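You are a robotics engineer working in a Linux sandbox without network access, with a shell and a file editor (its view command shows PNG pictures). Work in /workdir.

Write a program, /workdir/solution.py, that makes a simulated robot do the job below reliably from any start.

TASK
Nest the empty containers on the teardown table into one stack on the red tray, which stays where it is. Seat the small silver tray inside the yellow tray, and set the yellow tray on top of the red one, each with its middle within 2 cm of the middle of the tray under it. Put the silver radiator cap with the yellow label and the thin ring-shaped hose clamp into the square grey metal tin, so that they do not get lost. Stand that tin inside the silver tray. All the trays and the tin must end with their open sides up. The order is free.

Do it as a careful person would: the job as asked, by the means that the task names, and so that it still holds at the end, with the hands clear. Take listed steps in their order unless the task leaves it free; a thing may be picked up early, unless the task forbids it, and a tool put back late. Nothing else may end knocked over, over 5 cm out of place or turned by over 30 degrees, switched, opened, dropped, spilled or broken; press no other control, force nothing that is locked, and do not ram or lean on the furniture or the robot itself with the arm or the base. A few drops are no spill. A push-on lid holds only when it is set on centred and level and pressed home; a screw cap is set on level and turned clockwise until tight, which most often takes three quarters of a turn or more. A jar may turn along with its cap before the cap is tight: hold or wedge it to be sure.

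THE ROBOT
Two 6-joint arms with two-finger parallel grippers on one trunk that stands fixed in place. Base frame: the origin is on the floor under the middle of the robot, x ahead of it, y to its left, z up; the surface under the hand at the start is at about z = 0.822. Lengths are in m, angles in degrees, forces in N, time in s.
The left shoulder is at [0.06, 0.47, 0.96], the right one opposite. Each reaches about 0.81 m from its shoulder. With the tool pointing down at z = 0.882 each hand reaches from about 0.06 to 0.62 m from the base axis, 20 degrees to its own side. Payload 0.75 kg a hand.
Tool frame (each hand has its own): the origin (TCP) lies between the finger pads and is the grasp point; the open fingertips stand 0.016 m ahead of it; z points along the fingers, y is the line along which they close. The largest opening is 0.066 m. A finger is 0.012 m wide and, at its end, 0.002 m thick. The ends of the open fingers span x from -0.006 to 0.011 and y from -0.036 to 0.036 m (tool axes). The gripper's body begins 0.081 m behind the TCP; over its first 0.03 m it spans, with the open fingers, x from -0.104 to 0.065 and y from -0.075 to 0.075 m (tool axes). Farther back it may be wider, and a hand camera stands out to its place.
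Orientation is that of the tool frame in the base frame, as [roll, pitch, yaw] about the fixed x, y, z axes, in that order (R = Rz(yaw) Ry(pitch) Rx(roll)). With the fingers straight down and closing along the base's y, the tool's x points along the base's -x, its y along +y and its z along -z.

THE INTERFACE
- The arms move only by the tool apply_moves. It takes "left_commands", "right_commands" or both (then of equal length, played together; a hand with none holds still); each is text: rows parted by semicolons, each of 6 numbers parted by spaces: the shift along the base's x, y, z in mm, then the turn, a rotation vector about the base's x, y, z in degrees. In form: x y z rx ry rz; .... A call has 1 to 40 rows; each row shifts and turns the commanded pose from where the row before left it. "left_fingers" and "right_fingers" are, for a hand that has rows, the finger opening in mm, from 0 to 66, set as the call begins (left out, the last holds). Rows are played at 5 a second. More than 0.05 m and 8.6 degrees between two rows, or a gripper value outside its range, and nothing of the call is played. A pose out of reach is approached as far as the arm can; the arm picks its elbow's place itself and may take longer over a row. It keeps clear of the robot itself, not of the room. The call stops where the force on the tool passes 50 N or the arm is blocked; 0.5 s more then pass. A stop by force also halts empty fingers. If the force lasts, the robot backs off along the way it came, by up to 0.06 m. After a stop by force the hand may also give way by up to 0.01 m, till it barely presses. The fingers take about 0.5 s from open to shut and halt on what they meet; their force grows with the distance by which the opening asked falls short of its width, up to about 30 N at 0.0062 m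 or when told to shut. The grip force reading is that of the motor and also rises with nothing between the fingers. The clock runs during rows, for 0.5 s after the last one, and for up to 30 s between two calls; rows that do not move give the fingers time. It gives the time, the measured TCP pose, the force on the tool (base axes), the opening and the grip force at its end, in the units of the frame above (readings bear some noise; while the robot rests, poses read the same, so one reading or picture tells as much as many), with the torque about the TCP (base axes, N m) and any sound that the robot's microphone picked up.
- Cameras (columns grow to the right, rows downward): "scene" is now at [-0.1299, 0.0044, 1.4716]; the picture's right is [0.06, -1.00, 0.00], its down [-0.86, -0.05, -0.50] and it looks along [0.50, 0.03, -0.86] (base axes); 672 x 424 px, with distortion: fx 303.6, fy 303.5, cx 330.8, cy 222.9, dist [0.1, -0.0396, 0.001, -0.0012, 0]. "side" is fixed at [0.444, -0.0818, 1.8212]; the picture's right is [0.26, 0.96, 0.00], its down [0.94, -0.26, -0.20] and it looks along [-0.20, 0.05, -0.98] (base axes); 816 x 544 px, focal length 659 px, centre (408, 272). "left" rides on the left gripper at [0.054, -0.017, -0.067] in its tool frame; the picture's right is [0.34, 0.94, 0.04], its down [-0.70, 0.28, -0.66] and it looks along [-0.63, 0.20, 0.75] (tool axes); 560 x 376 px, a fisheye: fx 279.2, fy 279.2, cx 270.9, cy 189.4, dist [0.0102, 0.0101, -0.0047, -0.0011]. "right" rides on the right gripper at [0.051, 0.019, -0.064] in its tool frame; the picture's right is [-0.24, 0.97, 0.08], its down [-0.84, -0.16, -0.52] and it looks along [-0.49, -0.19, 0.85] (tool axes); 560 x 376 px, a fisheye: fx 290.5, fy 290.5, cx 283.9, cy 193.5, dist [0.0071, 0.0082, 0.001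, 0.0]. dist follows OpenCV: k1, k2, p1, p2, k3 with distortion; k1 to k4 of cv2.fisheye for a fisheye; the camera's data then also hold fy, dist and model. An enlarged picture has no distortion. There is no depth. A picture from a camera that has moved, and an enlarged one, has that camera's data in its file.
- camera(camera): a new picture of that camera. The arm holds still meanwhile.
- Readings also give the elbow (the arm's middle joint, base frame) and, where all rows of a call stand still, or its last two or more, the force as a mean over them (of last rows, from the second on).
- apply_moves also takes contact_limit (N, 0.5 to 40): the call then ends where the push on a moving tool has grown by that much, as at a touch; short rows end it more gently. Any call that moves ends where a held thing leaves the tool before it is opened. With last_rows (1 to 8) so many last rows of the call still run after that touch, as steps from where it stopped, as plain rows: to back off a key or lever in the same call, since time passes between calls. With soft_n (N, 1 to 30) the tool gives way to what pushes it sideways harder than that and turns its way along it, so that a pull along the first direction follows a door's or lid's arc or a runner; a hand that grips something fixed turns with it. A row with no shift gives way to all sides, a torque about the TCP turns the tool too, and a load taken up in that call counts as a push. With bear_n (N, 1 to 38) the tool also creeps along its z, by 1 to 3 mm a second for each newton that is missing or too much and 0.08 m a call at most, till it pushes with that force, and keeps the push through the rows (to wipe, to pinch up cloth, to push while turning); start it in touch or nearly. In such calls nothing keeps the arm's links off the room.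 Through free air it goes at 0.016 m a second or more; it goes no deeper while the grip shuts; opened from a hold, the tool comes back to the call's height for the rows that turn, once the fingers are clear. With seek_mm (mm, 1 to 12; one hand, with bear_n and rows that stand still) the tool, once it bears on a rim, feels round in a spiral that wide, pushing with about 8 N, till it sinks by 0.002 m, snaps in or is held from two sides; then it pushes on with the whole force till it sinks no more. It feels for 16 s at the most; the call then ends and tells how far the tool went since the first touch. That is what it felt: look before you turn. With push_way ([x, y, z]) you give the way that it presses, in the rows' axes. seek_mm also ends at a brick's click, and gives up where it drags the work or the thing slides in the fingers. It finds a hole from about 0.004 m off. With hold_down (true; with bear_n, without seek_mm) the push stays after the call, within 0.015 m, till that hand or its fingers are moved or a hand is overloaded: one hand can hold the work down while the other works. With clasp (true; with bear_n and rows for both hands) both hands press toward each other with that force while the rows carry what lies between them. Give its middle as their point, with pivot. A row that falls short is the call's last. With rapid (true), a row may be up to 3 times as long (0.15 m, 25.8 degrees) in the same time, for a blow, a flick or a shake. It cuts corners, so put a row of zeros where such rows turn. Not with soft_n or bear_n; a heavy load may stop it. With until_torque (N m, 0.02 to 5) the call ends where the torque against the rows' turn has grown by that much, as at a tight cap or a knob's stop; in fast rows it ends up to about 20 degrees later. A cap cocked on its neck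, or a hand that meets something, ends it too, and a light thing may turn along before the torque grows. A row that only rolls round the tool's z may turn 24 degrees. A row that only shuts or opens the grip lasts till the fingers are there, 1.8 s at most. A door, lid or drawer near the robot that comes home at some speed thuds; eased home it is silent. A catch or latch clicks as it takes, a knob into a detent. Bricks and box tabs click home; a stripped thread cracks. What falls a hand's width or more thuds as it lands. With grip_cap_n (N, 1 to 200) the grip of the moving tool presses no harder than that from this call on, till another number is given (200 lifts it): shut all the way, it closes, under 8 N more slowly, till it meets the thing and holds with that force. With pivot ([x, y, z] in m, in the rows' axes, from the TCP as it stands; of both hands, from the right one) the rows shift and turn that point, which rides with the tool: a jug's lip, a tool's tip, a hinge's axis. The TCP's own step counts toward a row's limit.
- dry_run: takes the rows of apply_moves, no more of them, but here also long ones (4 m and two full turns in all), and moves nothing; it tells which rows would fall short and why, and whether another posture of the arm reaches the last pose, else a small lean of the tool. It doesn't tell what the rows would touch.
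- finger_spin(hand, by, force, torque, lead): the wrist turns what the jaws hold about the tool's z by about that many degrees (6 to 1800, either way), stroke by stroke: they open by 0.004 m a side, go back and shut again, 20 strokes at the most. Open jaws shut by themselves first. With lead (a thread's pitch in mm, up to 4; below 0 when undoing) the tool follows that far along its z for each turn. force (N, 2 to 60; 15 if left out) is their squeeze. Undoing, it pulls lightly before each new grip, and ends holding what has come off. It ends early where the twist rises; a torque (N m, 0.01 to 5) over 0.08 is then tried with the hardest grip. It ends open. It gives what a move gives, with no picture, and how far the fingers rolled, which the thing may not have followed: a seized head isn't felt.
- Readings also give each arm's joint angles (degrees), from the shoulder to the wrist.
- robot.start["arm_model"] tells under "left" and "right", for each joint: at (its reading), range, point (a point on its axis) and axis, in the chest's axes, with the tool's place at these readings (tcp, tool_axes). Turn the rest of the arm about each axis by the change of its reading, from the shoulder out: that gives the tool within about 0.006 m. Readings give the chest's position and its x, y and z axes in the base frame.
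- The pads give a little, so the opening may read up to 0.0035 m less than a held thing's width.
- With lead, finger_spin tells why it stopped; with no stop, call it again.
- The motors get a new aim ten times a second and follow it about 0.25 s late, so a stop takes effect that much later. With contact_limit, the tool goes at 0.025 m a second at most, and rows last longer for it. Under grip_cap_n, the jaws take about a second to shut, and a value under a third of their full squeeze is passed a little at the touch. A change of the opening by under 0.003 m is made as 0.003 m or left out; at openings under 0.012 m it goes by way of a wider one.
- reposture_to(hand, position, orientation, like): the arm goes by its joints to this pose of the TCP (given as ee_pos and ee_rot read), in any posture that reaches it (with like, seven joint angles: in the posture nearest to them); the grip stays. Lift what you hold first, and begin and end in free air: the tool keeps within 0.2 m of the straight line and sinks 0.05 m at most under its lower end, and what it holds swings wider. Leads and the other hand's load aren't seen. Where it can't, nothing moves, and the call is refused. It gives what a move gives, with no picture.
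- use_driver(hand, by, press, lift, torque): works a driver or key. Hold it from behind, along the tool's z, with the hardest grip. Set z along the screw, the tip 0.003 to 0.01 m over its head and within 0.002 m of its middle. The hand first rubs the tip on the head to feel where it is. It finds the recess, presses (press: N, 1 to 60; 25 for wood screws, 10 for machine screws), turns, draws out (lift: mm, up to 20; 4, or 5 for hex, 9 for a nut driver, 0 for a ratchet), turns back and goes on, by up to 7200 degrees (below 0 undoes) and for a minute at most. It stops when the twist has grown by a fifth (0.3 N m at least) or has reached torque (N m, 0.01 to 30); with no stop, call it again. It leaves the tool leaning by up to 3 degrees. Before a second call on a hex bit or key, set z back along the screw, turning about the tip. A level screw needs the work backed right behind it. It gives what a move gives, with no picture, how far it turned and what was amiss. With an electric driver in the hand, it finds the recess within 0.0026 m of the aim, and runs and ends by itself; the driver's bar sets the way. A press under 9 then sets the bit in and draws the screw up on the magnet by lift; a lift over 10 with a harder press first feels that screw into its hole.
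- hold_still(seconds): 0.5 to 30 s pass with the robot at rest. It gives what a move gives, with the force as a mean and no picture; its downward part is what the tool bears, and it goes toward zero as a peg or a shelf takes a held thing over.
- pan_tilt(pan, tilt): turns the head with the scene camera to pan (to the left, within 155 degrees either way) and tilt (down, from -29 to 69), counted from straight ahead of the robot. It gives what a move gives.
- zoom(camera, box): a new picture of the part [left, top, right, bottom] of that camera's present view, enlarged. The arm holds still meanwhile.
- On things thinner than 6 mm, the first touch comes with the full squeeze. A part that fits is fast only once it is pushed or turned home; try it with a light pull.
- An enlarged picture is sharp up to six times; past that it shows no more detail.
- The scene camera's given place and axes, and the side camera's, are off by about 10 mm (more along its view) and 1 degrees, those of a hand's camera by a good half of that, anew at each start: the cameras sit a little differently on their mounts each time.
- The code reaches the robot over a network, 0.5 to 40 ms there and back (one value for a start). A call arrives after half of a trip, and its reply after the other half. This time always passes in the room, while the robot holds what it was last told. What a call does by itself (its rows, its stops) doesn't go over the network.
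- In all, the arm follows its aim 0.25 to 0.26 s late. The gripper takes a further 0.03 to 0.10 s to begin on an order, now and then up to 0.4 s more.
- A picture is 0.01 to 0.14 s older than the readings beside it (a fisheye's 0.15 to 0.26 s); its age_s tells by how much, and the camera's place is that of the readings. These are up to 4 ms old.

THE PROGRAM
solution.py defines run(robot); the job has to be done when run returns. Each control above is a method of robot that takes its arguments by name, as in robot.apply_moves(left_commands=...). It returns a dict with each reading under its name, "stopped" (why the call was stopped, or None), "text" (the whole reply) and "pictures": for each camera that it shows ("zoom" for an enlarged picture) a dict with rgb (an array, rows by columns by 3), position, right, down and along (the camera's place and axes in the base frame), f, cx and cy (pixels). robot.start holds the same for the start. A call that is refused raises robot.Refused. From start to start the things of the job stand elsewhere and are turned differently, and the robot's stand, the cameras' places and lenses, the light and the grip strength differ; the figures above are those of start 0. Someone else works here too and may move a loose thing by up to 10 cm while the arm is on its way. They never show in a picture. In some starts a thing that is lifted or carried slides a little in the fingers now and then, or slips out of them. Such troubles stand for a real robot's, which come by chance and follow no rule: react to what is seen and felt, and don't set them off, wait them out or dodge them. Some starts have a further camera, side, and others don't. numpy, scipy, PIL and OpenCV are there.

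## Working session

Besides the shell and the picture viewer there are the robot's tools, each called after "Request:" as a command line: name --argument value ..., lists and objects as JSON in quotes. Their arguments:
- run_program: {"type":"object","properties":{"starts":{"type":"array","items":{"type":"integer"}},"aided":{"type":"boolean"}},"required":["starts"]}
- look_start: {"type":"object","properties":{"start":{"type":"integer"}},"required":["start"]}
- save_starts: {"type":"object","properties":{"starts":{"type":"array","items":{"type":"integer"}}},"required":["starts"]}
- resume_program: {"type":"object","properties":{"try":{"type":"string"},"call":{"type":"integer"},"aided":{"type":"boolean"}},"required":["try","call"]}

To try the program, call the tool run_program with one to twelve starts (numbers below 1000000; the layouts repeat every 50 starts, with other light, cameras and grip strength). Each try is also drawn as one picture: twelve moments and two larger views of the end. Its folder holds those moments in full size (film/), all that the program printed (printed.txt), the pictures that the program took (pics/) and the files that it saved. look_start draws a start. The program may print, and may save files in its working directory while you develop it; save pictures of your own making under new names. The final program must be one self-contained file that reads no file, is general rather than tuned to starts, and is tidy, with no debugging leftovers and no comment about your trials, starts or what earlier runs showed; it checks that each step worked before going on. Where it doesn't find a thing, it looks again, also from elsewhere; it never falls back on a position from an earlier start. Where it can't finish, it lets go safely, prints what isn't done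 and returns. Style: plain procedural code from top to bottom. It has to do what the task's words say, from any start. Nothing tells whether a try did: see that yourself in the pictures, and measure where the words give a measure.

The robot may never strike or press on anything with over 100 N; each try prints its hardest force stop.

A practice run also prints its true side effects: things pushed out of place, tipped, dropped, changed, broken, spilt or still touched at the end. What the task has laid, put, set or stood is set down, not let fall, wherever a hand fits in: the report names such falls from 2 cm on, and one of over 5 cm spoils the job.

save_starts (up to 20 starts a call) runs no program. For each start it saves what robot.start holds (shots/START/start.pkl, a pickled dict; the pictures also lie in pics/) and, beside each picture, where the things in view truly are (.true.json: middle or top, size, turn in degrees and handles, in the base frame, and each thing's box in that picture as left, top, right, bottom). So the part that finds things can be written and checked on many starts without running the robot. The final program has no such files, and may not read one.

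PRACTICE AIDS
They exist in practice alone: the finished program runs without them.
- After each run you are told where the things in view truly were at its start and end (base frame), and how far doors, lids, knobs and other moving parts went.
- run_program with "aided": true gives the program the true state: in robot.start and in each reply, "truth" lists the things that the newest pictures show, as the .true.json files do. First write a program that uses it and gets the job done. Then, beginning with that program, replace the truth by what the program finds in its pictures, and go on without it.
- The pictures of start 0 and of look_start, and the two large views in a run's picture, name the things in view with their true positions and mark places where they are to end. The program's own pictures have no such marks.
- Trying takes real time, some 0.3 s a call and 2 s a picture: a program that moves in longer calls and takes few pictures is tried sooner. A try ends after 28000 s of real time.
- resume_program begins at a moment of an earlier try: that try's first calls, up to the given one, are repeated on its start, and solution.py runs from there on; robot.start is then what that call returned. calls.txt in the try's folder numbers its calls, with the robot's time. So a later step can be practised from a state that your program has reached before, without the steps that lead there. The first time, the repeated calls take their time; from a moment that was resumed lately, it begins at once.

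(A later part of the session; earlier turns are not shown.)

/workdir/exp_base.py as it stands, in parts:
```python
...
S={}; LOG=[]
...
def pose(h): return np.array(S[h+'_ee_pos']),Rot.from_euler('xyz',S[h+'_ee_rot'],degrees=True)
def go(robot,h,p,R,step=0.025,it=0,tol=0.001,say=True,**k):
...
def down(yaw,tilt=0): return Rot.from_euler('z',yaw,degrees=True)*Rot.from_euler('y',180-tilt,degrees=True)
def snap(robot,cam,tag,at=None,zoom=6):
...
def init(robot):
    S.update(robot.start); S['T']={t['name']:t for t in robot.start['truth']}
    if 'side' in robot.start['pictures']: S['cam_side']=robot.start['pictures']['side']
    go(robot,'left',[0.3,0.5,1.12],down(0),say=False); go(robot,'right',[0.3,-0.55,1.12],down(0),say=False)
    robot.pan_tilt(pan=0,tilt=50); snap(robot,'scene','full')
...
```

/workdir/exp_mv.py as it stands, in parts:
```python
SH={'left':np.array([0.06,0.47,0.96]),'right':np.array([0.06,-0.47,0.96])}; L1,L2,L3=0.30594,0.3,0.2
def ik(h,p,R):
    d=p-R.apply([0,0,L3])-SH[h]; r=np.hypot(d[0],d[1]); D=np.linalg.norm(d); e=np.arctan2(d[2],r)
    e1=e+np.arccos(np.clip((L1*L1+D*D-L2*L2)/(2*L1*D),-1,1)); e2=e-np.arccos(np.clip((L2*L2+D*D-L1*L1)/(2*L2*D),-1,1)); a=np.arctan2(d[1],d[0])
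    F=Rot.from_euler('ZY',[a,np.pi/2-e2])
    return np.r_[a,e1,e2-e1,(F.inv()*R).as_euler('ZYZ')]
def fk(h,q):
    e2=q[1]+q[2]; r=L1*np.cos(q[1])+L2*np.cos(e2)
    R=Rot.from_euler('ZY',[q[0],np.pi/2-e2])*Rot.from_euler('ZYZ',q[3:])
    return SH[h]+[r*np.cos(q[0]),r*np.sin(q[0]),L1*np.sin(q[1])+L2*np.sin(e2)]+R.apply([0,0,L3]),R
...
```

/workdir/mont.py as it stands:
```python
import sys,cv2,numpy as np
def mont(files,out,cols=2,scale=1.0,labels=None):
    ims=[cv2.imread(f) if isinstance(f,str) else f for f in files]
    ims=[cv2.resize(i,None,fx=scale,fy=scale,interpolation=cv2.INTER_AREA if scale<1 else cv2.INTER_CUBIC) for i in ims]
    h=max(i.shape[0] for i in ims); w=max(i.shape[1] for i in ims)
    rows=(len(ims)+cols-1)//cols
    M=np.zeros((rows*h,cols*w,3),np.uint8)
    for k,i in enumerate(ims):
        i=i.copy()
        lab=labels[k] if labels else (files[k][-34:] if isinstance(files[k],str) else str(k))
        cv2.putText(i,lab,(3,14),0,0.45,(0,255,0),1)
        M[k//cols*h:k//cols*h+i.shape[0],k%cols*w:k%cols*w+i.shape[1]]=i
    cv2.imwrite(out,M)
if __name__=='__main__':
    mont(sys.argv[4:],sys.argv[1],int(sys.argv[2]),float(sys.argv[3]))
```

Request:
run_program --starts '[1,2,3,4,5,8,11,14]' --aided true

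```text
start 1: the program ran to its end; ended at 123 s after 68 calls; force stops 0; side effects: none; picture: runs/005_start1/film.png
truly, at the start (base frame, m): bolt tray middle [0.351, 0.022, 0.826], turned -89.0 degrees; sorting tray middle [0.496, 0.112, 0.832], turned -86.0 degrees; parts tray middle [0.496, -0.112, 0.832], turned 91.0 degrees; radiator cap middle [0.322, -0.26, 0.825], turned -102.0 degrees; screw tin middle [0.532, -0.303, 0.847], turned 158.0 degrees; hose clamp middle [0.349, -0.103, 0.818], turned 24.0 degrees; fitted oil filter middle [0.673, -0.242, 0.903], turned -96.0 degrees
truly, at the end (base frame, m): bolt tray middle [0.351, 0.022, 0.826], turned -89.0 degrees; sorting tray middle [0.496, 0.112, 0.832], turned -86.0 degrees; parts tray middle [0.496, -0.112, 0.832], turned 91.0 degrees; radiator cap middle [0.322, -0.26, 0.825], turned -102.0 degrees; screw tin middle [0.532, -0.303, 0.847], turned 158.0 degrees; hose clamp middle [0.349, -0.103, 0.818], turned 24.0 degrees; fitted oil filter middle [0.673, -0.242, 0.903], turned -96.0 degrees; oil filter housing middle [0.673, -0.242, 0.835], turned -96.0 degrees; coolant tank cap middle [0.747, -0.057, 0.934], turned -120.0 degrees; valve spring middle [0.58, 0.42, 0.838], turned -125.0 degrees; piston tray middle [0.659, 0.174, 0.827], turned -95.0 degrees; rocker arm middle [0.607, 0.496, 0.823], turned -117.0 degrees; coolant tank middle [0.762, -0.031, 0.868], turned -120.0 degrees

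start 2: the program ran to its end; ended at 121 s after 69 calls; force stops 0; side effects: none; picture: runs/005_start2/film.png
truly, at the start (base frame, m): bolt tray middle [0.376, 0.269, 0.833], turned -99.0 degrees; sorting tray middle [0.512, 0.183, 0.839], turned -105.0 degrees; parts tray middle [0.496, -0.12, 0.839], turned 74.0 degrees; radiator cap middle [0.335, -0.243, 0.831], turned 87.0 degrees; screw tin middle [0.515, -0.297, 0.854], turned -90.0 degrees; hose clamp middle [0.348, -0.005, 0.825], turned -117.0 degrees; fitted oil filter middle [0.7, -0.263, 0.909], turned -140.0 degrees
truly, at the end (base frame, m): bolt tray middle [0.376, 0.269, 0.833], turned -99.0 degrees; sorting tray middle [0.512, 0.183, 0.839], turned -105.0 degrees; parts tray middle [0.496, -0.12, 0.839], turned 74.0 degrees; radiator cap middle [0.335, -0.243, 0.831], turned 87.0 degrees; screw tin middle [0.515, -0.297, 0.854], turned -90.0 degrees; hose clamp middle [0.348, -0.005, 0.825], turned -117.0 degrees; piston tray middle [0.677, 0.189, 0.834], turned -94.0 degrees; fitted oil filter middle [0.7, -0.263, 0.909], turned -140.0 degrees; coolant tank cap middle [0.781, -0.06, 0.94], turned -108.0 degrees; oil filter housing middle [0.7, -0.263, 0.842], turned -140.0 degrees; coolant tank middle [0.79, -0.031, 0.875], turned -108.0 degrees

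start 3: the program ran to its end; ended at 120 s after 69 calls; force stops 0; side effects: none; picture: runs/005_start3/film.png
truly, at the start (base frame, m): bolt tray middle [0.344, 0.199, 0.835], turned -92.0 degrees; sorting tray middle [0.482, 0.217, 0.841], turned -92.0 degrees; parts tray middle [0.465, -0.1, 0.841], turned -119.0 degrees; radiator cap middle [0.336, -0.343, 0.833], turned -172.0 degrees; screw tin middle [0.473, -0.337, 0.856], turned -77.0 degrees; hose clamp middle [0.328, -0.077, 0.827], turned 168.0 degrees; fitted oil filter middle [0.627, -0.228, 0.911], turned -132.0 degrees
truly, at the end (base frame, m): bolt tray middle [0.344, 0.199, 0.835], turned -92.0 degrees; sorting tray middle [0.482, 0.217, 0.841], turned -92.0 degrees; parts tray middle [0.465, -0.1, 0.841], turned -119.0 degrees; radiator cap middle [0.331, -0.252, 0.833], turned -173.0 degrees; screw tin middle [0.473, -0.337, 0.856], turned -77.0 degrees; hose clamp middle [0.328, -0.077, 0.827], turned 168.0 degrees; fitted oil filter middle [0.627, -0.228, 0.911], turned -132.0 degrees; oil filter housing middle [0.627, -0.228, 0.844], turned -132.0 degrees; valve spring middle [0.575, 0.466, 0.847], turned -172.0 degrees; rocker arm middle [0.578, 0.547, 0.831], turned -116.0 degrees; relay middle [0.631, 0.448, 0.839], turned 163.0 degrees; flange bolt middle [0.628, 0.582, 0.827], turned -176.0 degrees

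start 4: the program ran to its end; ended at 120 s after 69 calls; force stops 0; side effects: none; picture: runs/005_start4/film.png
truly, at the start (base frame, m): bolt tray middle [0.308, 0.043, 0.826], turned -95.0 degrees; sorting tray middle [0.449, 0.223, 0.832], turned -89.0 degrees; parts tray middle [0.436, -0.166, 0.832], turned -28.0 degrees; radiator cap middle [0.301, -0.326, 0.825], turned 7.0 degrees; screw tin middle [0.404, -0.46, 0.847], turned 5.0 degrees; hose clamp middle [0.28, -0.222, 0.818], turned -11.0 degrees; fitted oil filter middle [0.6, -0.284, 0.902], turned -109.0 degrees; oil filter housing middle [0.6, -0.284, 0.835], turned -109.0 degrees; piston tray middle [0.61, 0.138, 0.827], turned -94.0 degrees; wiring harness middle [0.571, -0.597, 0.839], turned -120.0 degrees
truly, at the end (base frame, m): bolt tray middle [0.308, 0.043, 0.826], turned -95.0 degrees; sorting tray middle [0.449, 0.223, 0.832], turned -89.0 degrees; parts tray middle [0.436, -0.166, 0.832], turned -28.0 degrees; radiator cap middle [0.278, -0.409, 0.825], turned 10.0 degrees; screw tin middle [0.404, -0.46, 0.847], turned 5.0 degrees; hose clamp middle [0.28, -0.222, 0.818], turned -11.0 degrees; fitted oil filter middle [0.6, -0.284, 0.902], turned -109.0 degrees; oil filter housing middle [0.6, -0.284, 0.835], turned -109.0 degrees; valve spring middle [0.536, 0.371, 0.838], turned -148.0 degrees; coolant tank cap middle [0.703, -0.134, 0.933], turned -120.0 degrees; rocker arm middle [0.576, 0.467, 0.822], turned -119.0 degrees; coolant tank middle [0.718, -0.108, 0.868], turned -120.0 degrees; valve lifter middle [0.611, 0.623, 0.825], turned 44.0 degrees

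start 5: the program ran to its end; ended at 128 s after 69 calls; force stops 0; side effects: none; picture: runs/005_start5/film.png
truly, at the start (base frame, m): bolt tray middle [0.324, 0.153, 0.84], turned -85.0 degrees; sorting tray middle [0.44, 0.344, 0.846], turned -104.0 degrees; parts tray middle [0.475, -0.029, 0.846], turned -85.0 degrees; radiator cap middle [0.344, -0.226, 0.838], turned 128.0 degrees; screw tin middle [0.552, -0.196, 0.861], turned 111.0 degrees; hose clamp middle [0.344, -0.095, 0.832], turned 165.0 degrees
truly, at the end (base frame, m): bolt tray middle [0.324, 0.153, 0.84], turned -85.0 degrees; sorting tray middle [0.44, 0.344, 0.846], turned -104.0 degrees; parts tray middle [0.475, -0.029, 0.846], turned -85.0 degrees; radiator cap middle [0.344, -0.226, 0.838], turned 128.0 degrees; screw tin middle [0.552, -0.196, 0.861], turned 111.0 degrees; hose clamp middle [0.344, -0.095, 0.832], turned 165.0 degrees; rocker arm middle [0.537, 0.604, 0.836], turned -110.0 degrees; valve spring middle [0.564, 0.546, 0.852], turned -152.0 degrees; fitted oil filter middle [0.739, -0.144, 0.916], turned -57.0 degrees; oil filter housing middle [0.739, -0.144, 0.849], turned -57.0 degrees; relay middle [0.605, 0.495, 0.844], turned 159.0 degrees; flange bolt middle [0.596, 0.589, 0.832], turned -51.0 degrees; flange bolt middle [0.583, 0.644, 0.832], turned -171.0 degrees; coolant tank cap middle [0.742, 0.106, 0.947], turned -133.0 degrees; maxi fuse middle [0.616, 0.431, 0.83], turned -95.0 degrees; socket middle [0.64, 0.508, 0.845], turned 84.0 degrees

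start 8: the program ran to its end; ended at 118 s after 69 calls; force stops 0; side effects: none; picture: runs/005_start8/film.png
truly, at the start (base frame, m): bolt tray middle [0.329, 0.045, 0.833], turned -95.0 degrees; sorting tray middle [0.475, 0.062, 0.839], turned -94.0 degrees; parts tray middle [0.446, -0.178, 0.839], turned 156.0 degrees; radiator cap middle [0.325, -0.341, 0.831], turned -36.0 degrees; screw tin middle [0.451, -0.41, 0.854], turned 88.0 degrees; hose clamp middle [0.286, -0.135, 0.825], turned -62.0 degrees; valve spring middle [0.569, 0.389, 0.845], turned 152.0 degrees; rocker arm middle [0.597, 0.461, 0.829], turned -119.0 degrees
truly, at the end (base frame, m): bolt tray middle [0.329, 0.045, 0.833], turned -95.0 degrees; sorting tray middle [0.475, 0.062, 0.839], turned -94.0 degrees; parts tray middle [0.446, -0.178, 0.839], turned 156.0 degrees; radiator cap middle [0.325, -0.341, 0.831], turned -36.0 degrees; screw tin middle [0.451, -0.41, 0.854], turned 88.0 degrees; hose clamp middle [0.32, -0.106, 0.825], turned -67.0 degrees; valve spring middle [0.569, 0.389, 0.845], turned 152.0 degrees; fitted oil filter middle [0.632, -0.318, 0.909], turned -79.0 degrees; rocker arm middle [0.597, 0.461, 0.829], turned -119.0 degrees; oil filter housing middle [0.632, -0.318, 0.842], turned -79.0 degrees; piston tray middle [0.63, 0.132, 0.834], turned -94.0 degrees

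start 11: the program ran to its end; ended at 116 s after 66 calls; force stops 0; side effects: none; picture: runs/005_start11/film.png
truly, at the start (base frame, m): bolt tray middle [0.303, 0.147, 0.826], turned -90.0 degrees; sorting tray middle [0.447, 0.272, 0.832], turned -95.0 degrees; parts tray middle [0.42, -0.074, 0.832], turned 64.0 degrees; radiator cap middle [0.377, -0.373, 0.825], turned 88.0 degrees; screw tin middle [0.375, -0.278, 0.847], turned 75.0 degrees; hose clamp middle [0.288, -0.049, 0.818], turned 36.0 degrees; fitted oil filter middle [0.613, -0.215, 0.903], turned -108.0 degrees; oil filter housing middle [0.613, -0.215, 0.835], turned -108.0 degrees; piston tray middle [0.595, 0.185, 0.827], turned -100.0 degrees
truly, at the end (base frame, m): bolt tray middle [0.303, 0.147, 0.826], turned -90.0 degrees; sorting tray middle [0.447, 0.272, 0.832], turned -95.0 degrees; parts tray middle [0.42, -0.074, 0.832], turned 64.0 degrees; radiator cap middle [0.377, -0.373, 0.825], turned 88.0 degrees; screw tin middle [0.375, -0.278, 0.847], turned 75.0 degrees; hose clamp middle [0.288, -0.049, 0.818], turned 36.0 degrees; valve spring middle [0.525, 0.425, 0.838], turned 165.0 degrees; rocker arm middle [0.54, 0.522, 0.823], turned -90.0 degrees; fitted oil filter middle [0.613, -0.215, 0.903], turned -108.0 degrees; oil filter housing middle [0.613, -0.215, 0.835], turned -108.0 degrees; piston tray middle [0.595, 0.185, 0.827], turned -100.0 degrees; relay middle [0.583, 0.398, 0.831], turned 166.0 degrees; flange bolt middle [0.597, 0.549, 0.819], turned -176.0 degrees; coolant tank cap middle [0.704, -0.045, 0.934], turned -107.0 degrees; valve lifter middle [0.574, 0.671, 0.825], turned 47.0 degrees; flange bolt middle [0.62, 0.491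, 0.819], turned -24.0 degrees

start 14: the program ran to its end; ended at 121 s after 68 calls; force stops 0; side effects: none; picture: runs/005_start14/film.png
truly, at the start (base frame, m): bolt tray middle [0.344, 0.225, 0.83], turned -85.0 degrees; sorting tray middle [0.476, 0.276, 0.836], turned -85.0 degrees; parts tray middle [0.392, 0.008, 0.836], turned 124.0 degrees; radiator cap middle [0.46, -0.21, 0.829], turned -149.0 degrees; screw tin middle [0.485, -0.316, 0.851], turned 50.0 degrees; hose clamp middle [0.343, -0.205, 0.822], turned -143.0 degrees; fitted oil filter middle [0.626, -0.137, 0.906], turned -85.0 degrees; oil filter housing middle [0.626, -0.137, 0.839], turned -85.0 degrees
truly, at the end (base frame, m): bolt tray middle [0.344, 0.225, 0.83], turned -85.0 degrees; sorting tray middle [0.476, 0.276, 0.836], turned -85.0 degrees; parts tray middle [0.392, 0.008, 0.836], turned 124.0 degrees; radiator cap middle [0.46, -0.21, 0.829], turned -149.0 degrees; screw tin middle [0.417, -0.327, 0.851], turned 50.0 degrees; hose clamp middle [0.343, -0.205, 0.822], turned -143.0 degrees; fitted oil filter middle [0.626, -0.137, 0.906], turned -85.0 degrees; oil filter housing middle [0.626, -0.137, 0.839], turned -85.0 degrees; valve spring middle [0.521, 0.517, 0.842], turned 167.0 degrees; rocker arm middle [0.551, 0.596, 0.826], turned -112.0 degrees; wiring harness middle [0.642, -0.495, 0.843], turned -75.0 degrees; relay middle [0.615, 0.477, 0.834], turned 162.0 degrees; maxi fuse middle [0.587, 0.412, 0.82], turned -113.0 degrees; flange bolt middle [0.611, 0.579, 0.822], turned -53.0 degrees; flange bolt middle [0.598, 0.635, 0.822], turned -172.0 degrees
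```

```bash
cd /workdir; ls runs
```

```text
003_start0
004_start0
005_start1
005_start11
005_start14
005_start2
005_start3
005_start4
005_start5
005_start8
```

```bash
cd /workdir && cat > an_mv.py <<'E'
import pickle,glob,numpy as np
np.set_printoptions(precision=2,suppress=True,linewidth=200)
E={0:[],1:[],2:[]}
for f in sorted(glob.glob('runs/005*/log.pkl')):
    MV=pickle.load(open(f,'rb'))['MV']
    for h in('left','right'):
        M=[m for m in MV if m['h']==h]; out=''
        for j in range(6):
            for w in(-1,1):
                v=[np.degrees(m['lag'][j]) for m in M if m['way'][j]==w and m['moved'][j]>0.01]
                out+='%5.2f±%.2f '%(np.median(v),np.std(v)) if v else '     -     '
            out+='|'
        print(f[9:16],h[0],out)
    for m in MV[6:]: E[m['i']].append(np.linalg.norm(m['err'])*1000)
for i in E: print(i,len(E[i]),np.percentile(E[i],[25,50,75,90,100]))
for m in MV[-14:]: print(m['i'],m['d']*1000,m['err']*1000,np.degrees(m['q1']-m['goal']),np.degrees(m['lag']),m['way'])
E
python3 an_mv.py; python3 - <<'E'
import pickle,cv2
from mont import mont
ims=[];lab=[]
for s in (2,3,11):
    for l in pickle.load(open(f'runs/005_start{s}/log.pkl','rb'))['LOG']:
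        if l['tag'].startswith(('high','low')): ims.append(l['pic']['rgb'][...,::-1].copy()); lab.append(f"{s} {l['tag']}")
mont(ims,'v/a.png',6,0.58,lab)
E
```

```text
start1/ l -0.61±0.26 -1.09±0.51 | 0.02±0.40  2.41±0.85 |-2.47±0.94 -1.29±0.72 | 1.30±0.21  1.32±0.21 |-2.55±0.73 -2.89±0.78 |-1.71±0.28 -1.13±0.43 |
start1/ r  0.93±0.00  0.65±0.21 |-0.47±0.47  1.20±0.11 |-0.39±0.58  0.51±0.89 |-0.76±0.27 -0.73±0.00 |-1.19±0.53  0.26±0.85 | 0.51±0.24  0.94±0.31 |
start11 l -0.76±0.32 -0.86±0.50 |-1.13±0.53  0.24±0.29 | 0.49±0.17  1.15±0.85 | 0.34±0.24  1.04±0.43 | 0.01±0.39  0.54±0.60 |-1.09±0.51 -0.58±0.38 |
start11 r -0.11±0.57  0.37±0.36 |-0.98±0.35  0.66±0.31 | 0.03±0.38  1.07±0.66 |-0.54±0.76  0.36±0.92 |-0.21±0.39  0.37±0.41 |-0.08±0.83  0.46±0.69 |
start14 l -0.05±0.23 -0.56±0.57 |-1.11±0.53  0.97±0.33 | 0.53±0.19  0.91±0.72 |-0.15±0.88 -0.16±0.51 | 0.21±0.27  0.44±0.65 |-0.07±0.54 -0.24±0.70 |
start14 r  0.31±0.46  0.58±0.24 |-0.82±0.35  1.72±0.25 |-1.07±0.78  0.67±0.77 |-0.58±0.51 -0.81±0.52 |-1.38±1.18 -0.07±1.12 | 0.42±0.32  0.67±0.24 |
start2/ l -0.68±0.26 -0.68±0.30 | 0.18±0.61  1.16±0.59 |-0.66±0.61 -0.75±0.57 | 0.30±0.52  1.03±0.44 |-2.46±0.75 -0.49±0.87 |-0.58±0.41 -0.38±0.58 |
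start2/ r  0.95±0.00  0.64±0.14 |-0.43±0.61  1.45±0.67 |-0.80±0.93  0.31±1.42 |-1.21±0.14 -0.82±0.12 |-1.33±0.74 -0.29±1.22 | 0.64±0.33  0.90±0.41 |
start3/ l -0.46±0.27 -0.61±0.63 |-1.15±0.55  0.96±0.72 | 0.11±0.33  0.76±0.82 | 0.19±1.08  1.06±0.99 |-0.04±0.23 -0.31±0.58 |-0.62±0.89 -0.85±0.93 |
start3/ r  0.51±0.45  0.47±0.34 |-1.13±0.42  0.59±0.35 | 0.31±0.34  1.16±0.60 |-1.00±0.41  0.26±0.64 |-0.30±0.56  0.51±0.41 | 0.25±0.66  0.92±0.62 |
start4/ l -0.41±0.30 -0.72±0.80 |-1.35±0.62  0.85±0.22 | 0.40±1.36  1.17±0.87 |-0.68±1.19  0.49±1.05 | 0.10±0.47  0.32±1.01 |-0.11±0.70  0.23±1.19 |
start4/ r  0.57±0.00  0.49±0.35 |-0.95±0.64  0.99±0.43 | 0.07±0.46  0.76±0.22 |-0.26±0.26 -0.22±0.00 |-0.29±0.28 -0.03±0.23 | 0.44±0.26  0.44±0.51 |
start5/ l -0.07±0.28 -0.61±0.55 |-0.97±0.47  1.00±0.28 | 0.35±0.27  0.72±0.89 |-0.26±0.76  0.01±0.45 |-0.15±0.35  0.03±0.77 |-0.31±0.44 -0.03±0.41 |
start5/ r  0.35±0.79  0.37±0.21 |-0.49±0.65  0.97±0.81 |-0.04±1.00  1.07±1.20 |-0.19±0.34  0.39±0.71 |-0.23±1.38 -0.12±1.34 | 0.04±0.48  0.28±0.52 |
start8/ l -0.32±0.06 -0.05±0.09 |-0.53±0.30  1.77±0.60 | 0.44±0.55  1.01±0.34 | 0.15±0.22  0.73±0.07 |-0.11±0.39  0.63±0.24 |-0.18±0.08  0.02±0.14 |
start8/ r  0.77±0.00  0.50±0.26 |-0.67±0.56  0.51±0.30 | 0.39±0.46  0.97±0.79 |-0.94±0.54  0.04±0.52 |-0.72±0.63  0.44±0.74 | 0.33±0.33  0.47±0.56 |
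0 160 [ 2.3   3.67  5.01  7.1  16.51]
1 71 [1.86 2.7  4.   5.43 8.85]
2 68 [1.33 2.23 3.81 4.94 9.42]
1 [-0.1  0.7 -2.4] [-0.7  0.5  0.8] [ 0.48  0.37 -0.23 -0.53 -0.23  0.79] [-0.14 -0.51  0.6   0.6  -0.13 -0.27] [-1. -1.  0.  1. -1. -1.]
2 [ 0.7 -0.5 -0.8] [0.  1.3 0.3] [-0.06  0.42 -0.4   0.46 -0.77 -0.15] [-0.09 -0.93  0.56  0.14 -0.19 -0.12] [-1. -1.  1.  1.  1. -1.]
0 [  0.   -1.3 -69.3] [ 0.8 -1.4  2.3] [ 0.26  0.47 -0.04 -1.07  0.11  0.71] [ 0.09 -1.41  0.4   0.2  -0.23 -0.24] [ 1. -1. -1. -1. -1.  1.]
1 [-0.8  1.4 -2.3] [-0.7 -1.6 -1.1] [-0.04  0.03 -0.3  -0.34 -0.19  0.38] [-0.05 -1.43  0.7   0.48 -0.04 -0.5 ] [-1. -1.  0.  1. -1. -1.]
2 [0.7 1.6 1.1] [-1.7 -0.5 -2.6] [-0.18 -0.29 -0.27  0.44 -0.15 -0.75] [ 0.13 -1.14  0.83  0.04 -0.05  0.25] [ 0.  0.  1.  1.  1. -1.]
0 [ 1.7  0.5 71.6] [ 0.1 -0.4 -1. ] [-0.08 -0.07 -0.14  0.   -0.2  -0.48] [0.17 0.32 0.97 0.2  0.16 0.23] [ 1.  1.  1. -1.  1.  1.]
0 [ -1.34 110.97   5.39] [-0.26 -0.37 -4.19] [-0.22 -0.34 -0.43  0.39 -0.57  0.44] [ 0.39 -1.1   1.4  -0.19  0.72 -0.19] [ 1. -1.  1.  0.  1. -1.]
0 [-47.59 114.78  -0.2 ] [-3.71 -0.28 -0.8 ] [ 0.19  0.22 -0.48  0.49 -0.07  0.04] [ 0.2  -1.32  1.88 -0.29  0.8  -0.23] [ 1. -1.  1. -1.  1. -1.]
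1 [3.71 0.28 0.8 ] [ 0.49 -0.78 -2.2 ] [-0.1  -0.28 -0.03 -0.02  0.05 -0.5 ] [ 0.06 -1.04  1.92 -0.27  0.75  0.27] [-1. -1.  1. -1.  1. -1.]
2 [-0.49  0.78  2.2 ] [1.79 2.82 0.9 ] [-0.03 -0.24  0.52  0.06 -0.21  0.15] [ 0.23  0.56  1.39 -0.32  0.17  0.09] [ 1.  1.  0.  0. -1.  1.]
0 [ -1.79  -2.82 -82.9 ] [-2.71 -2.08 -2.5 ] [ 0.18  0.06 -0.66 -0.02 -0.24  0.29] [ 0.05 -1.09  1.05 -0.24  0.41 -0.02] [ 0. -1. -1. -1. -1. -1.]
1 [2.71 2.08 2.5 ] [-0.81  1.22  0.  ] [ 0.18 -0.1   0.16 -0.    0.06  0.28] [-0.13 -0.99  1.75 -0.24  0.73 -0.31] [-1. -1.  1.  0.  1. -1.]
2 [ 0.81 -1.22  0.  ] [-0.01 -0.98 -1.2 ] [-0.18 -0.1  -0.11  0.28  0.   -0.63] [ 0.06  0.66  1.16 -0.52  0.41  0.33] [-1.  1. -1.  0. -1. -1.]
0 [ 0.01  0.98 83.2 ] [ 0.39  1.52 -1.  ] [-0.   -0.35  0.31  0.14 -0.01 -0.35] [ 0.23  1.01  1.45 -0.41  0.74  0.43] [ 1.  1.  1. -1.  1.  1.]
```

View /workdir/v/a.png

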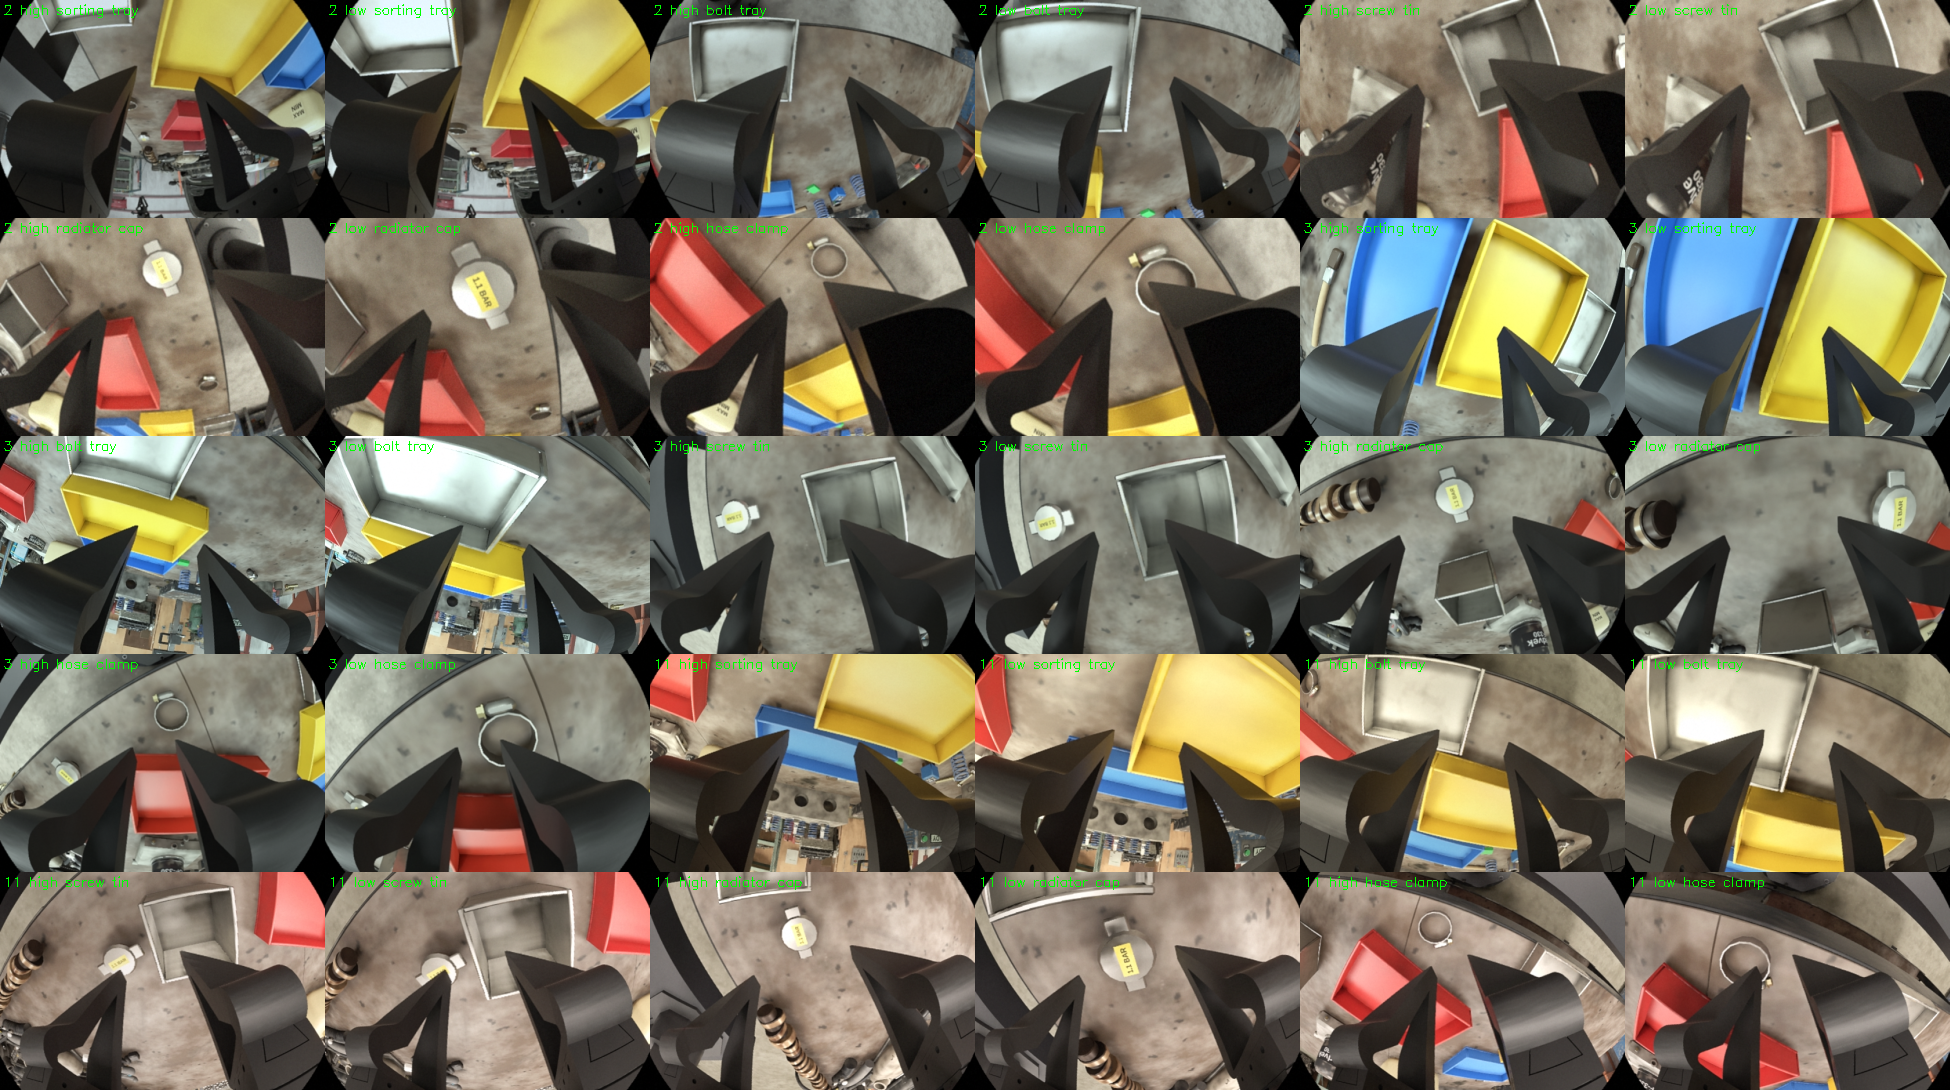

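```bash
cd /workdir && cat > an_mv2.py <<'E'
import pickle,glob,numpy as np
exec(open('exp_base.py').read()); exec(open('exp_mv.py').read())
np.set_printoptions(precision=2,suppress=True,linewidth=200)
def jac(h,q):
    p,R=fk(h,q); J=np.zeros((6,6))
    for j in range(6):
        p2,R2=fk(h,q+1e-6*np.eye(6)[j]); J[:,j]=np.r_[p2-p,(R2*R.inv()).as_rotvec()]/1e-6
    return J
for f in sorted(glob.glob('runs/005*/log.pkl')):
    MV=pickle.load(open(f,'rb'))['MV']
    for h in('left','right'):
        M=[m for m in MV if m['h']==h]; out=''
        for m in M: m['Jm']=jac(h,m['q1']); m['tau']=-m['Jm'].T@np.r_[m['F'],m['M']]
        for j in range(6):
            for w in(-1,1):
                v=[m['tau'][j] for m in M if m['way'][j]==w and m['moved'][j]>0.01]
                out+='%5.2f±%.2f '%(np.median(v),np.std(v)) if v else '     -     '
            out+='|'
        if h=='right': print(f[9:16],h[0],out)
for m in M: print(m['i'],(m['d']*1000).round(),'lag',np.degrees(m['lag']),'tau',m['tau'],'dq',np.degrees(m['q1']-m['q0']).round(1))
E
python3 an_mv2.py
```

```text
start1/ r -0.43±0.00  0.47±0.29 | 0.70±1.61  1.16±1.76 |-2.41±1.52  3.70±1.55 | 0.16±0.18 -0.29±0.00 |-0.00±2.10  0.09±1.17 |-0.05±0.02  0.04±0.02 |
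start11 r -0.33±0.13  0.23±0.18 | 0.48±1.46  2.44±1.39 |-2.66±0.66  4.24±1.48 | 0.01±0.13 -0.05±0.15 | 0.03±1.46 -1.24±1.57 |-0.01±0.04  0.01±0.02 |
start14 r -0.35±0.16  0.06±0.14 | 0.46±1.87  2.80±1.93 |-2.88±1.25  3.53±1.49 |-0.02±0.24 -0.03±0.04 | 0.22±2.14  0.16±1.66 |-0.03±0.04  0.04±0.05 |
start2/ r -0.22±0.00  0.24±0.81 | 1.14±2.08  2.91±1.89 |-4.76±1.66  4.71±1.98 | 0.02±0.09  0.24±0.16 | 2.99±1.88 -2.87±2.20 |-0.03±0.02  0.02±0.04 |
start3/ r -0.01±0.21  0.22±0.34 | 0.31±1.43  2.52±1.46 |-1.82±1.09  3.66±1.32 |-0.05±0.10  0.11±0.27 |-0.13±1.84  0.67±1.98 |-0.03±0.04  0.04±0.02 |
start4/ r -0.48±0.00  0.29±0.11 | 0.30±1.18  2.44±1.40 |-1.89±1.18  4.57±1.42 | 0.07±0.08 -0.09±0.00 |-0.04±1.70 -0.75±1.56 |-0.05±0.03  0.03±0.04 |
start5/ r  0.86±1.11  0.78±1.21 | 1.63±2.07  1.44±2.05 |-2.94±1.59  5.83±2.00 |-0.30±0.39 -0.02±0.18 | 2.10±1.72 -3.11±1.97 |-0.02±0.02  0.07±0.05 |
start8/ r -0.32±0.00  0.15±0.44 | 0.47±1.49  1.15±1.43 |-2.12±1.09  4.21±1.31 |-0.06±0.16 -0.13±0.22 |-0.05±1.90  0.50±1.34 |-0.03±0.02  0.04±0.02 |
0 [ -15. -356.  -64.] lag [ 0.77 -0.24 -0.2  -0.55 -1.09  0.68] tau [-0.32  0.26  2.73 -0.19 -1.9  -0.03] dq [-78.4  21.7 -33.    0.5 -11.1 -78.2]
0 [135.  42. -59.] lag [ 0.95 -0.05 -0.15 -0.95 -1.33  0.48] tau [ 0.61  1.19  4.21 -0.06 -2.53 -0.04] dq [ 21.4 -22.4   9.7  -6.7 -10.1 -19.8]
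0 [ 99. 133. -98.] lag [ 0.61 -0.12  0.14 -0.94 -1.4   0.57] tau [ 1.03  0.68  4.27 -0.26 -2.99 -0.05] dq [ 23.6 -21.9   9.5  -8.7 -10.5 -20.2]
1 [ 2. -2.  1.] lag [ 0.45  0.16 -0.03 -0.97 -1.38  0.34] tau [ 0.51  1.19  4.85 -0.57 -2.99 -0.08] dq [-0.  -0.4  0.5  0.  -0.1 -0.2]
2 [-0. -3.  1.] lag [ 0.39  0.33 -0.25 -0.91 -1.44  1.03] tau [-0.21 -0.57  0.2  -0.23 -0.69 -0.08] dq [-0.3 -0.   0.1 -0.1  0.1 -0.3]
0 [ -1.  -0. -23.] lag [ 0.33 -0.13 -0.41 -0.74 -1.26  0.74] tau [-0.24 -2.3  -1.85  0.12 -0.1   0.  ] dq [-0.  -0.9 -2.7 -0.4 -4.2  2. ]
1 [-2. -0. -3.] lag [ 0.36 -0.28 -0.32 -0.98 -0.83  0.83] tau [-0.34 -1.6  -1.4   0.11  0.55 -0.01] dq [-0.1 -0.1 -0.2  0.6  1.  -0.5]
2 [ 4. -0. -1.] lag [ 0.4  -0.14  0.13 -0.87 -1.63  0.83] tau [ 0.73 -0.08  2.37 -0.02 -2.11  0.05] dq [-0.  -0.3 -0.1 -0.3 -0.5  0.2]
0 [ 2.  1. 26.] lag [ 0.42  1.9   0.16 -0.89 -0.96  0.52] tau [-0.08  2.7   1.43 -0.41  0.66 -0.05] dq [ 0.   0.1  2.7  0.   3.7 -0.7]
0 [-77.  42.  13.] lag [ 0.8   0.7   0.39 -0.85 -0.21  1.38] tau [-0.29  0.04 -4.37  0.27  2.58  0.04] dq [  5.4  15.6 -18.2   7.3  -7.6  65.1]
0 [-87.  25.  -5.] lag [ 0.35  0.26  0.36  0.07 -0.35  0.47] tau [ 0.23 -0.38 -4.1   0.33  2.05  0.06] dq [  6.2  13.7 -16.5   6.5  -4.6  67.1]
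1 [-0.  1. -2.] lag [-0.14 -0.51  0.6   0.6  -0.13 -0.27] tau [-0.41 -0.66 -3.68 -0.18  1.61 -0.01] dq [ 0.  -0.1 -0.3  0.4 -0.4 -0.1]
2 [ 1. -1. -1.] lag [-0.09 -0.93  0.56  0.14 -0.19 -0.12] tau [-0.43 -0.65 -1.26 -0.25  0.12 -0.01] dq [-0.5  0.1 -0.2  1.  -0.5 -0.9]
0 [  0.  -1. -69.] lag [ 0.09 -1.41  0.4   0.2  -0.23 -0.24] tau [ 0.13 -1.86 -2.12  0.13  0.    0.03] dq [  0.3  -7.2  -6.7  -1.5 -13.4   0.9]
1 [-1.  1. -2.] lag [-0.05 -1.43  0.7   0.48 -0.04 -0.5 ] tau [-0.43 -1.12 -0.45 -0.16 -0.35  0.04] dq [-0.3 -0.4 -0.3  0.7 -0.3 -0.3]
2 [1. 2. 1.] lag [ 0.13 -1.14  0.83  0.04 -0.05  0.25] tau [-0.31 -0.68 -0.8  -0.13 -0.2  -0.02] dq [-0.1 -0.3  0.   0.8  0.  -1.1]
0 [ 2.  1. 72.] lag [0.17 0.32 0.97 0.2  0.16 0.23] tau [ 0.27  2.26  1.52  0.11  0.75 -0.01] dq [ 0.1  7.5  7.2 -0.4 14.2  0.3]
0 [ -1. 111.   5.] lag [ 0.39 -1.1   1.4  -0.19  0.72 -0.19] tau [ 0.06  1.07  4.42  0.08 -2.08 -0.03] dq [ 16.2 -10.9  13.1   0.4   2.4 -15. ]
0 [-48. 115.  -0.] lag [ 0.2  -1.32  1.88 -0.29  0.8  -0.23] tau [-0.07  1.26  4.68 -0.1  -2.37 -0.04] dq [ 16.8 -10.   13.5   0.1   3.5 -15.8]
1 [4. 0. 1.] lag [ 0.06 -1.04  1.92 -0.27  0.75  0.27] tau [-0.38  0.87  3.96 -0.3  -2.34 -0.03] dq [-0.3 -0.5  0.5 -0.5  0.1 -0.5]
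2 [-0.  1.  2.] lag [ 0.23  0.56  1.39 -0.32  0.17  0.09] tau [ 0.16  2.34  2.25  0.1  -0.8   0.05] dq [ 0.1  0.   0.6  0.1 -0.3  0.6]
0 [ -2.  -3. -83.] lag [ 0.05 -1.09  1.05 -0.24  0.41 -0.02] tau [ 0.51 -2.19 -2.08  0.24  0.18  0.04] dq [  0.2  -6.2  -8.5  -0.1 -13.9   0.1]
1 [3. 2. 2.] lag [-0.13 -0.99  1.75 -0.24  0.73 -0.31] tau [ 0.14  0.81  4.54  0.07 -2.38 -0.04] dq [ 0.  -0.2  0.8  0.   0.3 -0. ]
2 [ 1. -1.  0.] lag [ 0.06  0.66  1.16 -0.52  0.41  0.33] tau [-0.69  0.14 -3.65 -0.22  2.35  0.03] dq [-0.4 -0.  -0.3  0.3 -0.1 -0.9]
0 [ 0.  1. 83.] lag [ 0.23  1.01  1.45 -0.41  0.74  0.43] tau [0.1  3.   1.87 0.1  0.45 0.04] dq [ 0.2  6.3  7.8 -0.1 13.8  0.3]
```

```bash
cd /workdir && cat exp_base.py exp_mv.py > solution.py; cat >> solution.py <<'E'
def jstep(robot,h,dq,n=4,z=2):
    p0,R0=pose(h); q0=ik(h,p0,R0); p,R=fk(h,q0+np.radians(dq))
    row=' '.join('%.3f'%v for v in np.r_[(p-p0)*1000/n,(R*R0.inv()).as_rotvec(degrees=True)/n])
    r=robot.apply_moves(**{h+'_commands':';'.join([row]*n+['0 0 0 0 0 0']*z)}); S.update(r)
    return np.degrees(ik(h,*pose(h))-q0)-dq
def run(robot):
    np.set_printoptions(precision=2,suppress=True,linewidth=200)
    init(robot); h='right'; T=S['T']; OUT=[]
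    for p in ([0.32,-0.33,1.0],[0.42,-0.2,1.0],[0.42,-0.08,1.0]):
        go(robot,h,p,down(0),say=False,it=1)
        for j in range(6):
            e=np.eye(6)[j]; jstep(robot,h,3.5*e)
            res=np.array([jstep(robot,h,a*e) for a in (-4,-0.3,-0.3,-0.3,4,0.3,0.3,0.3,-4)])
            OUT.append((p,j,res))
    # side views of cap and clamp
    for n in ('radiator cap','hose clamp'):
        c=np.array(T[n]['centre']); u=c-SH[h]; a=np.degrees(np.arctan2(u[1],u[0])); u[2]=0; u/=np.linalg.norm(u)
        go(robot,h,c-0.02*u+[0,0,0.12],down(a,48),say=False,it=1); go(robot,h,c-0.02*u+[0,0,0.02],down(a,48),say=False,it=1,step=0.01); snap(robot,h,'side '+n)
        go(robot,h,c-0.02*u+[0,0,0.15],down(a,48),say=False)
    sc=S['cam_scene']; p=np.array([0.25,-0.15,1.1]); v=p-sc['position']; v/=np.linalg.norm(v)
    z=np.cross([0,0,1],v); z/=np.linalg.norm(z); w=np.cross(z,v)
    for op in (66,0):
        for x in (v,w):
            R=Rot.from_matrix(np.array([x,np.cross(z,x),z]).T)
            go(robot,h,p+0.02*z,R,say=False,it=1,right_fingers=op); snap(robot,'scene','finger',p-0.03*z,4)
    pickle.dump(dict(LOG=LOG,OUT=OUT),open('log.pkl','wb'))
E
```

```text
(no output)
```

Request:
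run_program --starts '[7,13]' --aided true

```text
start 7: the program ran to its end; ended at 360 s after 214 calls; force stops 0; side effects: none; picture: runs/006_start7/film.png
truly, at the start (base frame, m): bolt tray middle [0.375, 0.127, 0.839], turned -86.0 degrees; sorting tray middle [0.516, 0.235, 0.845], turned -88.0 degrees; parts tray middle [0.541, -0.054, 0.845], turned 106.0 degrees; radiator cap middle [0.423, -0.293, 0.838], turned -94.0 degrees; screw tin middle [0.54, -0.225, 0.86], turned -170.0 degrees; hose clamp middle [0.373, -0.105, 0.831], turned 88.0 degrees; fitted oil filter middle [0.721, -0.17, 0.916], turned -89.0 degrees
truly, at the end (base frame, m): bolt tray middle [0.375, 0.127, 0.839], turned -86.0 degrees; sorting tray middle [0.516, 0.235, 0.845], turned -88.0 degrees; parts tray middle [0.541, -0.054, 0.845], turned 106.0 degrees; radiator cap middle [0.423, -0.293, 0.838], turned -94.0 degrees; screw tin middle [0.54, -0.225, 0.86], turned -170.0 degrees; hose clamp middle [0.373, -0.105, 0.831], turned 88.0 degrees; valve spring middle [0.577, 0.514, 0.851], turned -130.0 degrees; maxi fuse middle [0.58, 0.44, 0.83], turned -121.0 degrees; rocker arm middle [0.594, 0.585, 0.836], turned -113.0 degrees; relay middle [0.639, 0.496, 0.844], turned 163.0 degrees

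start 13: the program ran to its end; ended at 362 s after 214 calls; force stops 0; side effects: none; picture: runs/006_start13/film.png
truly, at the start (base frame, m): bolt tray middle [0.345, 0.197, 0.842], turned -87.0 degrees; sorting tray middle [0.492, 0.169, 0.848], turned -92.0 degrees; parts tray middle [0.506, -0.082, 0.848], turned -79.0 degrees; radiator cap middle [0.526, -0.241, 0.841], turned 87.0 degrees; screw tin middle [0.51, -0.38, 0.863], turned 84.0 degrees; hose clamp middle [0.368, -0.022, 0.834], turned -138.0 degrees
truly, at the end (base frame, m): bolt tray middle [0.345, 0.197, 0.842], turned -87.0 degrees; sorting tray middle [0.492, 0.169, 0.848], turned -92.0 degrees; parts tray middle [0.506, -0.082, 0.848], turned -79.0 degrees; radiator cap middle [0.526, -0.241, 0.841], turned 87.0 degrees; screw tin middle [0.501, -0.386, 0.863], turned 85.0 degrees; hose clamp middle [0.368, -0.022, 0.834], turned -138.0 degrees; valve spring middle [0.567, 0.41, 0.854], turned -118.0 degrees; rocker arm middle [0.572, 0.547, 0.838], turned -111.0 degrees; relay middle [0.59, 0.471, 0.846], turned -161.0 degrees; flange bolt middle [0.619, 0.586, 0.835], turned -171.0 degrees; flange bolt middle [0.638, 0.53, 0.835], turned -87.0 degrees
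```

```bash
cd /workdir && python3 - <<'E'
import pickle,glob,numpy as np
from mont import mont
np.set_printoptions(precision=2,suppress=True,linewidth=200)
D=[pickle.load(open(f,'rb')) for f in sorted(glob.glob('runs/006*/log.pkl'))]
for j in range(6):
  for k in range(3):
    print(j,k,*[d['OUT'][k*6+j][2][:,j] for d in D])
print(np.std([np.where(np.arange(6)==j,0,r) for d in D for p,j,r in d['OUT']],axis=(0,1)))
L=D[0]['LOG'][1:]
mont([l['pic']['rgb'][...,::-1].copy() for l in L],'v/a.png',3,1,[l['tag'] for l in L])
E
```

```text
0 0 [ 0.52 -0.03 -0.05  0.2  -0.64  0.02 -0.05  0.11  0.37] [ 0.46  0.18 -0.08  0.16 -0.48 -0.08  0.04  0.01  0.24]
0 1 [ 0.28  0.14 -0.06 -0.   -0.32 -0.03  0.02 -0.03  0.5 ] [ 0.32 -0.03  0.04 -0.13 -0.41  0.1   0.25 -0.07  0.23]
0 2 [ 0.64  0.05 -0.04 -0.15 -0.39  0.17 -0.11 -0.12  0.59] [ 0.29 -0.07 -0.08  0.08 -0.25 -0.08 -0.11  0.02  0.29]
1 0 [ 1.61 -0.14  0.3  -0.05 -1.46 -0.16  0.21  0.17  1.34] [ 1.73 -0.06  0.3  -0.29 -1.58  0.09  0.03 -0.2   2.03]
1 1 [ 2.26  0.34 -0.16  0.06 -2.23  0.02 -0.25  0.12  2.26] [ 2.62 -0.32  0.12  0.04 -2.17  0.21 -0.24  0.22  2.45]
1 2 [ 2.95  0.17 -0.13 -0.68 -1.94  0.05 -0.39  0.18  2.88] [ 2.92  0.14  0.33  0.38 -2.74 -0.4  -0.17 -0.06  3.07]
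2 0 [ 0.55  0.01  0.07  0.16 -0.75  0.09 -0.15  0.04  0.69] [ 0.72 -0.01 -0.18  0.25 -0.73 -0.09 -0.04 -0.04  0.75]
2 1 [ 0.8  -0.3   0.    0.12 -0.5  -0.07  0.13  0.2   0.08] [ 0.16  0.3  -0.26 -0.01 -0.81  0.95 -0.26  0.31  0.59]
2 2 [ 0.27  0.12 -0.16 -0.09  0.12 -0.02 -0.36 -0.07 -0.42] [-0.52  0.05  0.64  0.08 -0.07 -0.17  0.3  -0.3  -0.13]
3 0 [ 0.18  0.07  0.3   0.06 -0.86  0.39 -0.29  0.38  0.  ] [ 0.35  0.07 -0.25  0.3  -0.49 -0.02  0.02 -0.02  0.48]
3 1 [ 0.26  0.3  -0.2   0.3  -0.62  0.06 -0.08 -0.3   0.68] [ 0.48  0.22 -0.14 -0.2  -0.12 -0.3   0.05  0.06  0.22]
3 2 [ 0.38  0.3  -0.06  0.02 -0.38 -0.3   0.12  0.13  0.23] [ 0.17  0.3  -0.4   0.3  -0.37  0.12 -0.3   0.2   0.37]
4 0 [ 0.34 -0.08  0.08  0.04 -0.58  0.29 -0.3  -0.01  0.56] [ 0.42  0.3  -0.33 -0.01 -0.62  0.04  0.06  0.14  0.24]
4 1 [ 0.37  0.13  0.07  0.25 -1.16  0.28 -0.12  0.26  0.33] [ 0.22  0.35 -0.09  0.32 -1.06  0.26 -0.32  0.33  0.72]
4 2 [ 0.53  0.51 -0.27  0.   -0.62 -0.18  0.16  0.18  0.37] [ 0.41 -0.51  0.39  0.4  -0.98  0.11  0.26  0.3  -0.21]
5 0 [-0.02  0.29 -0.07  0.3  -0.84 -0.09  0.45 -0.07  0.14] [ 0.16  0.17  0.28 -0.13 -0.1  -0.3  -0.08  0.18 -0.08]
5 1 [ 0.7   0.    0.   -0.1  -0.48 -0.3   0.48 -0.3   0.65] [ 0.62  0.2  -0.09 -0.1  -0.29 -0.12  0.01 -0.3   0.61]
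5 2 [ 0.52  0.28 -0.01  0.03 -0.7  -0.2   0.48 -0.3   0.42] [ 0.29  0.3  -0.28  0.3  -0.49 -0.3   0.1   0.09  0.12]
[0.05 0.07 0.22 0.07 0.18 0.09]
```

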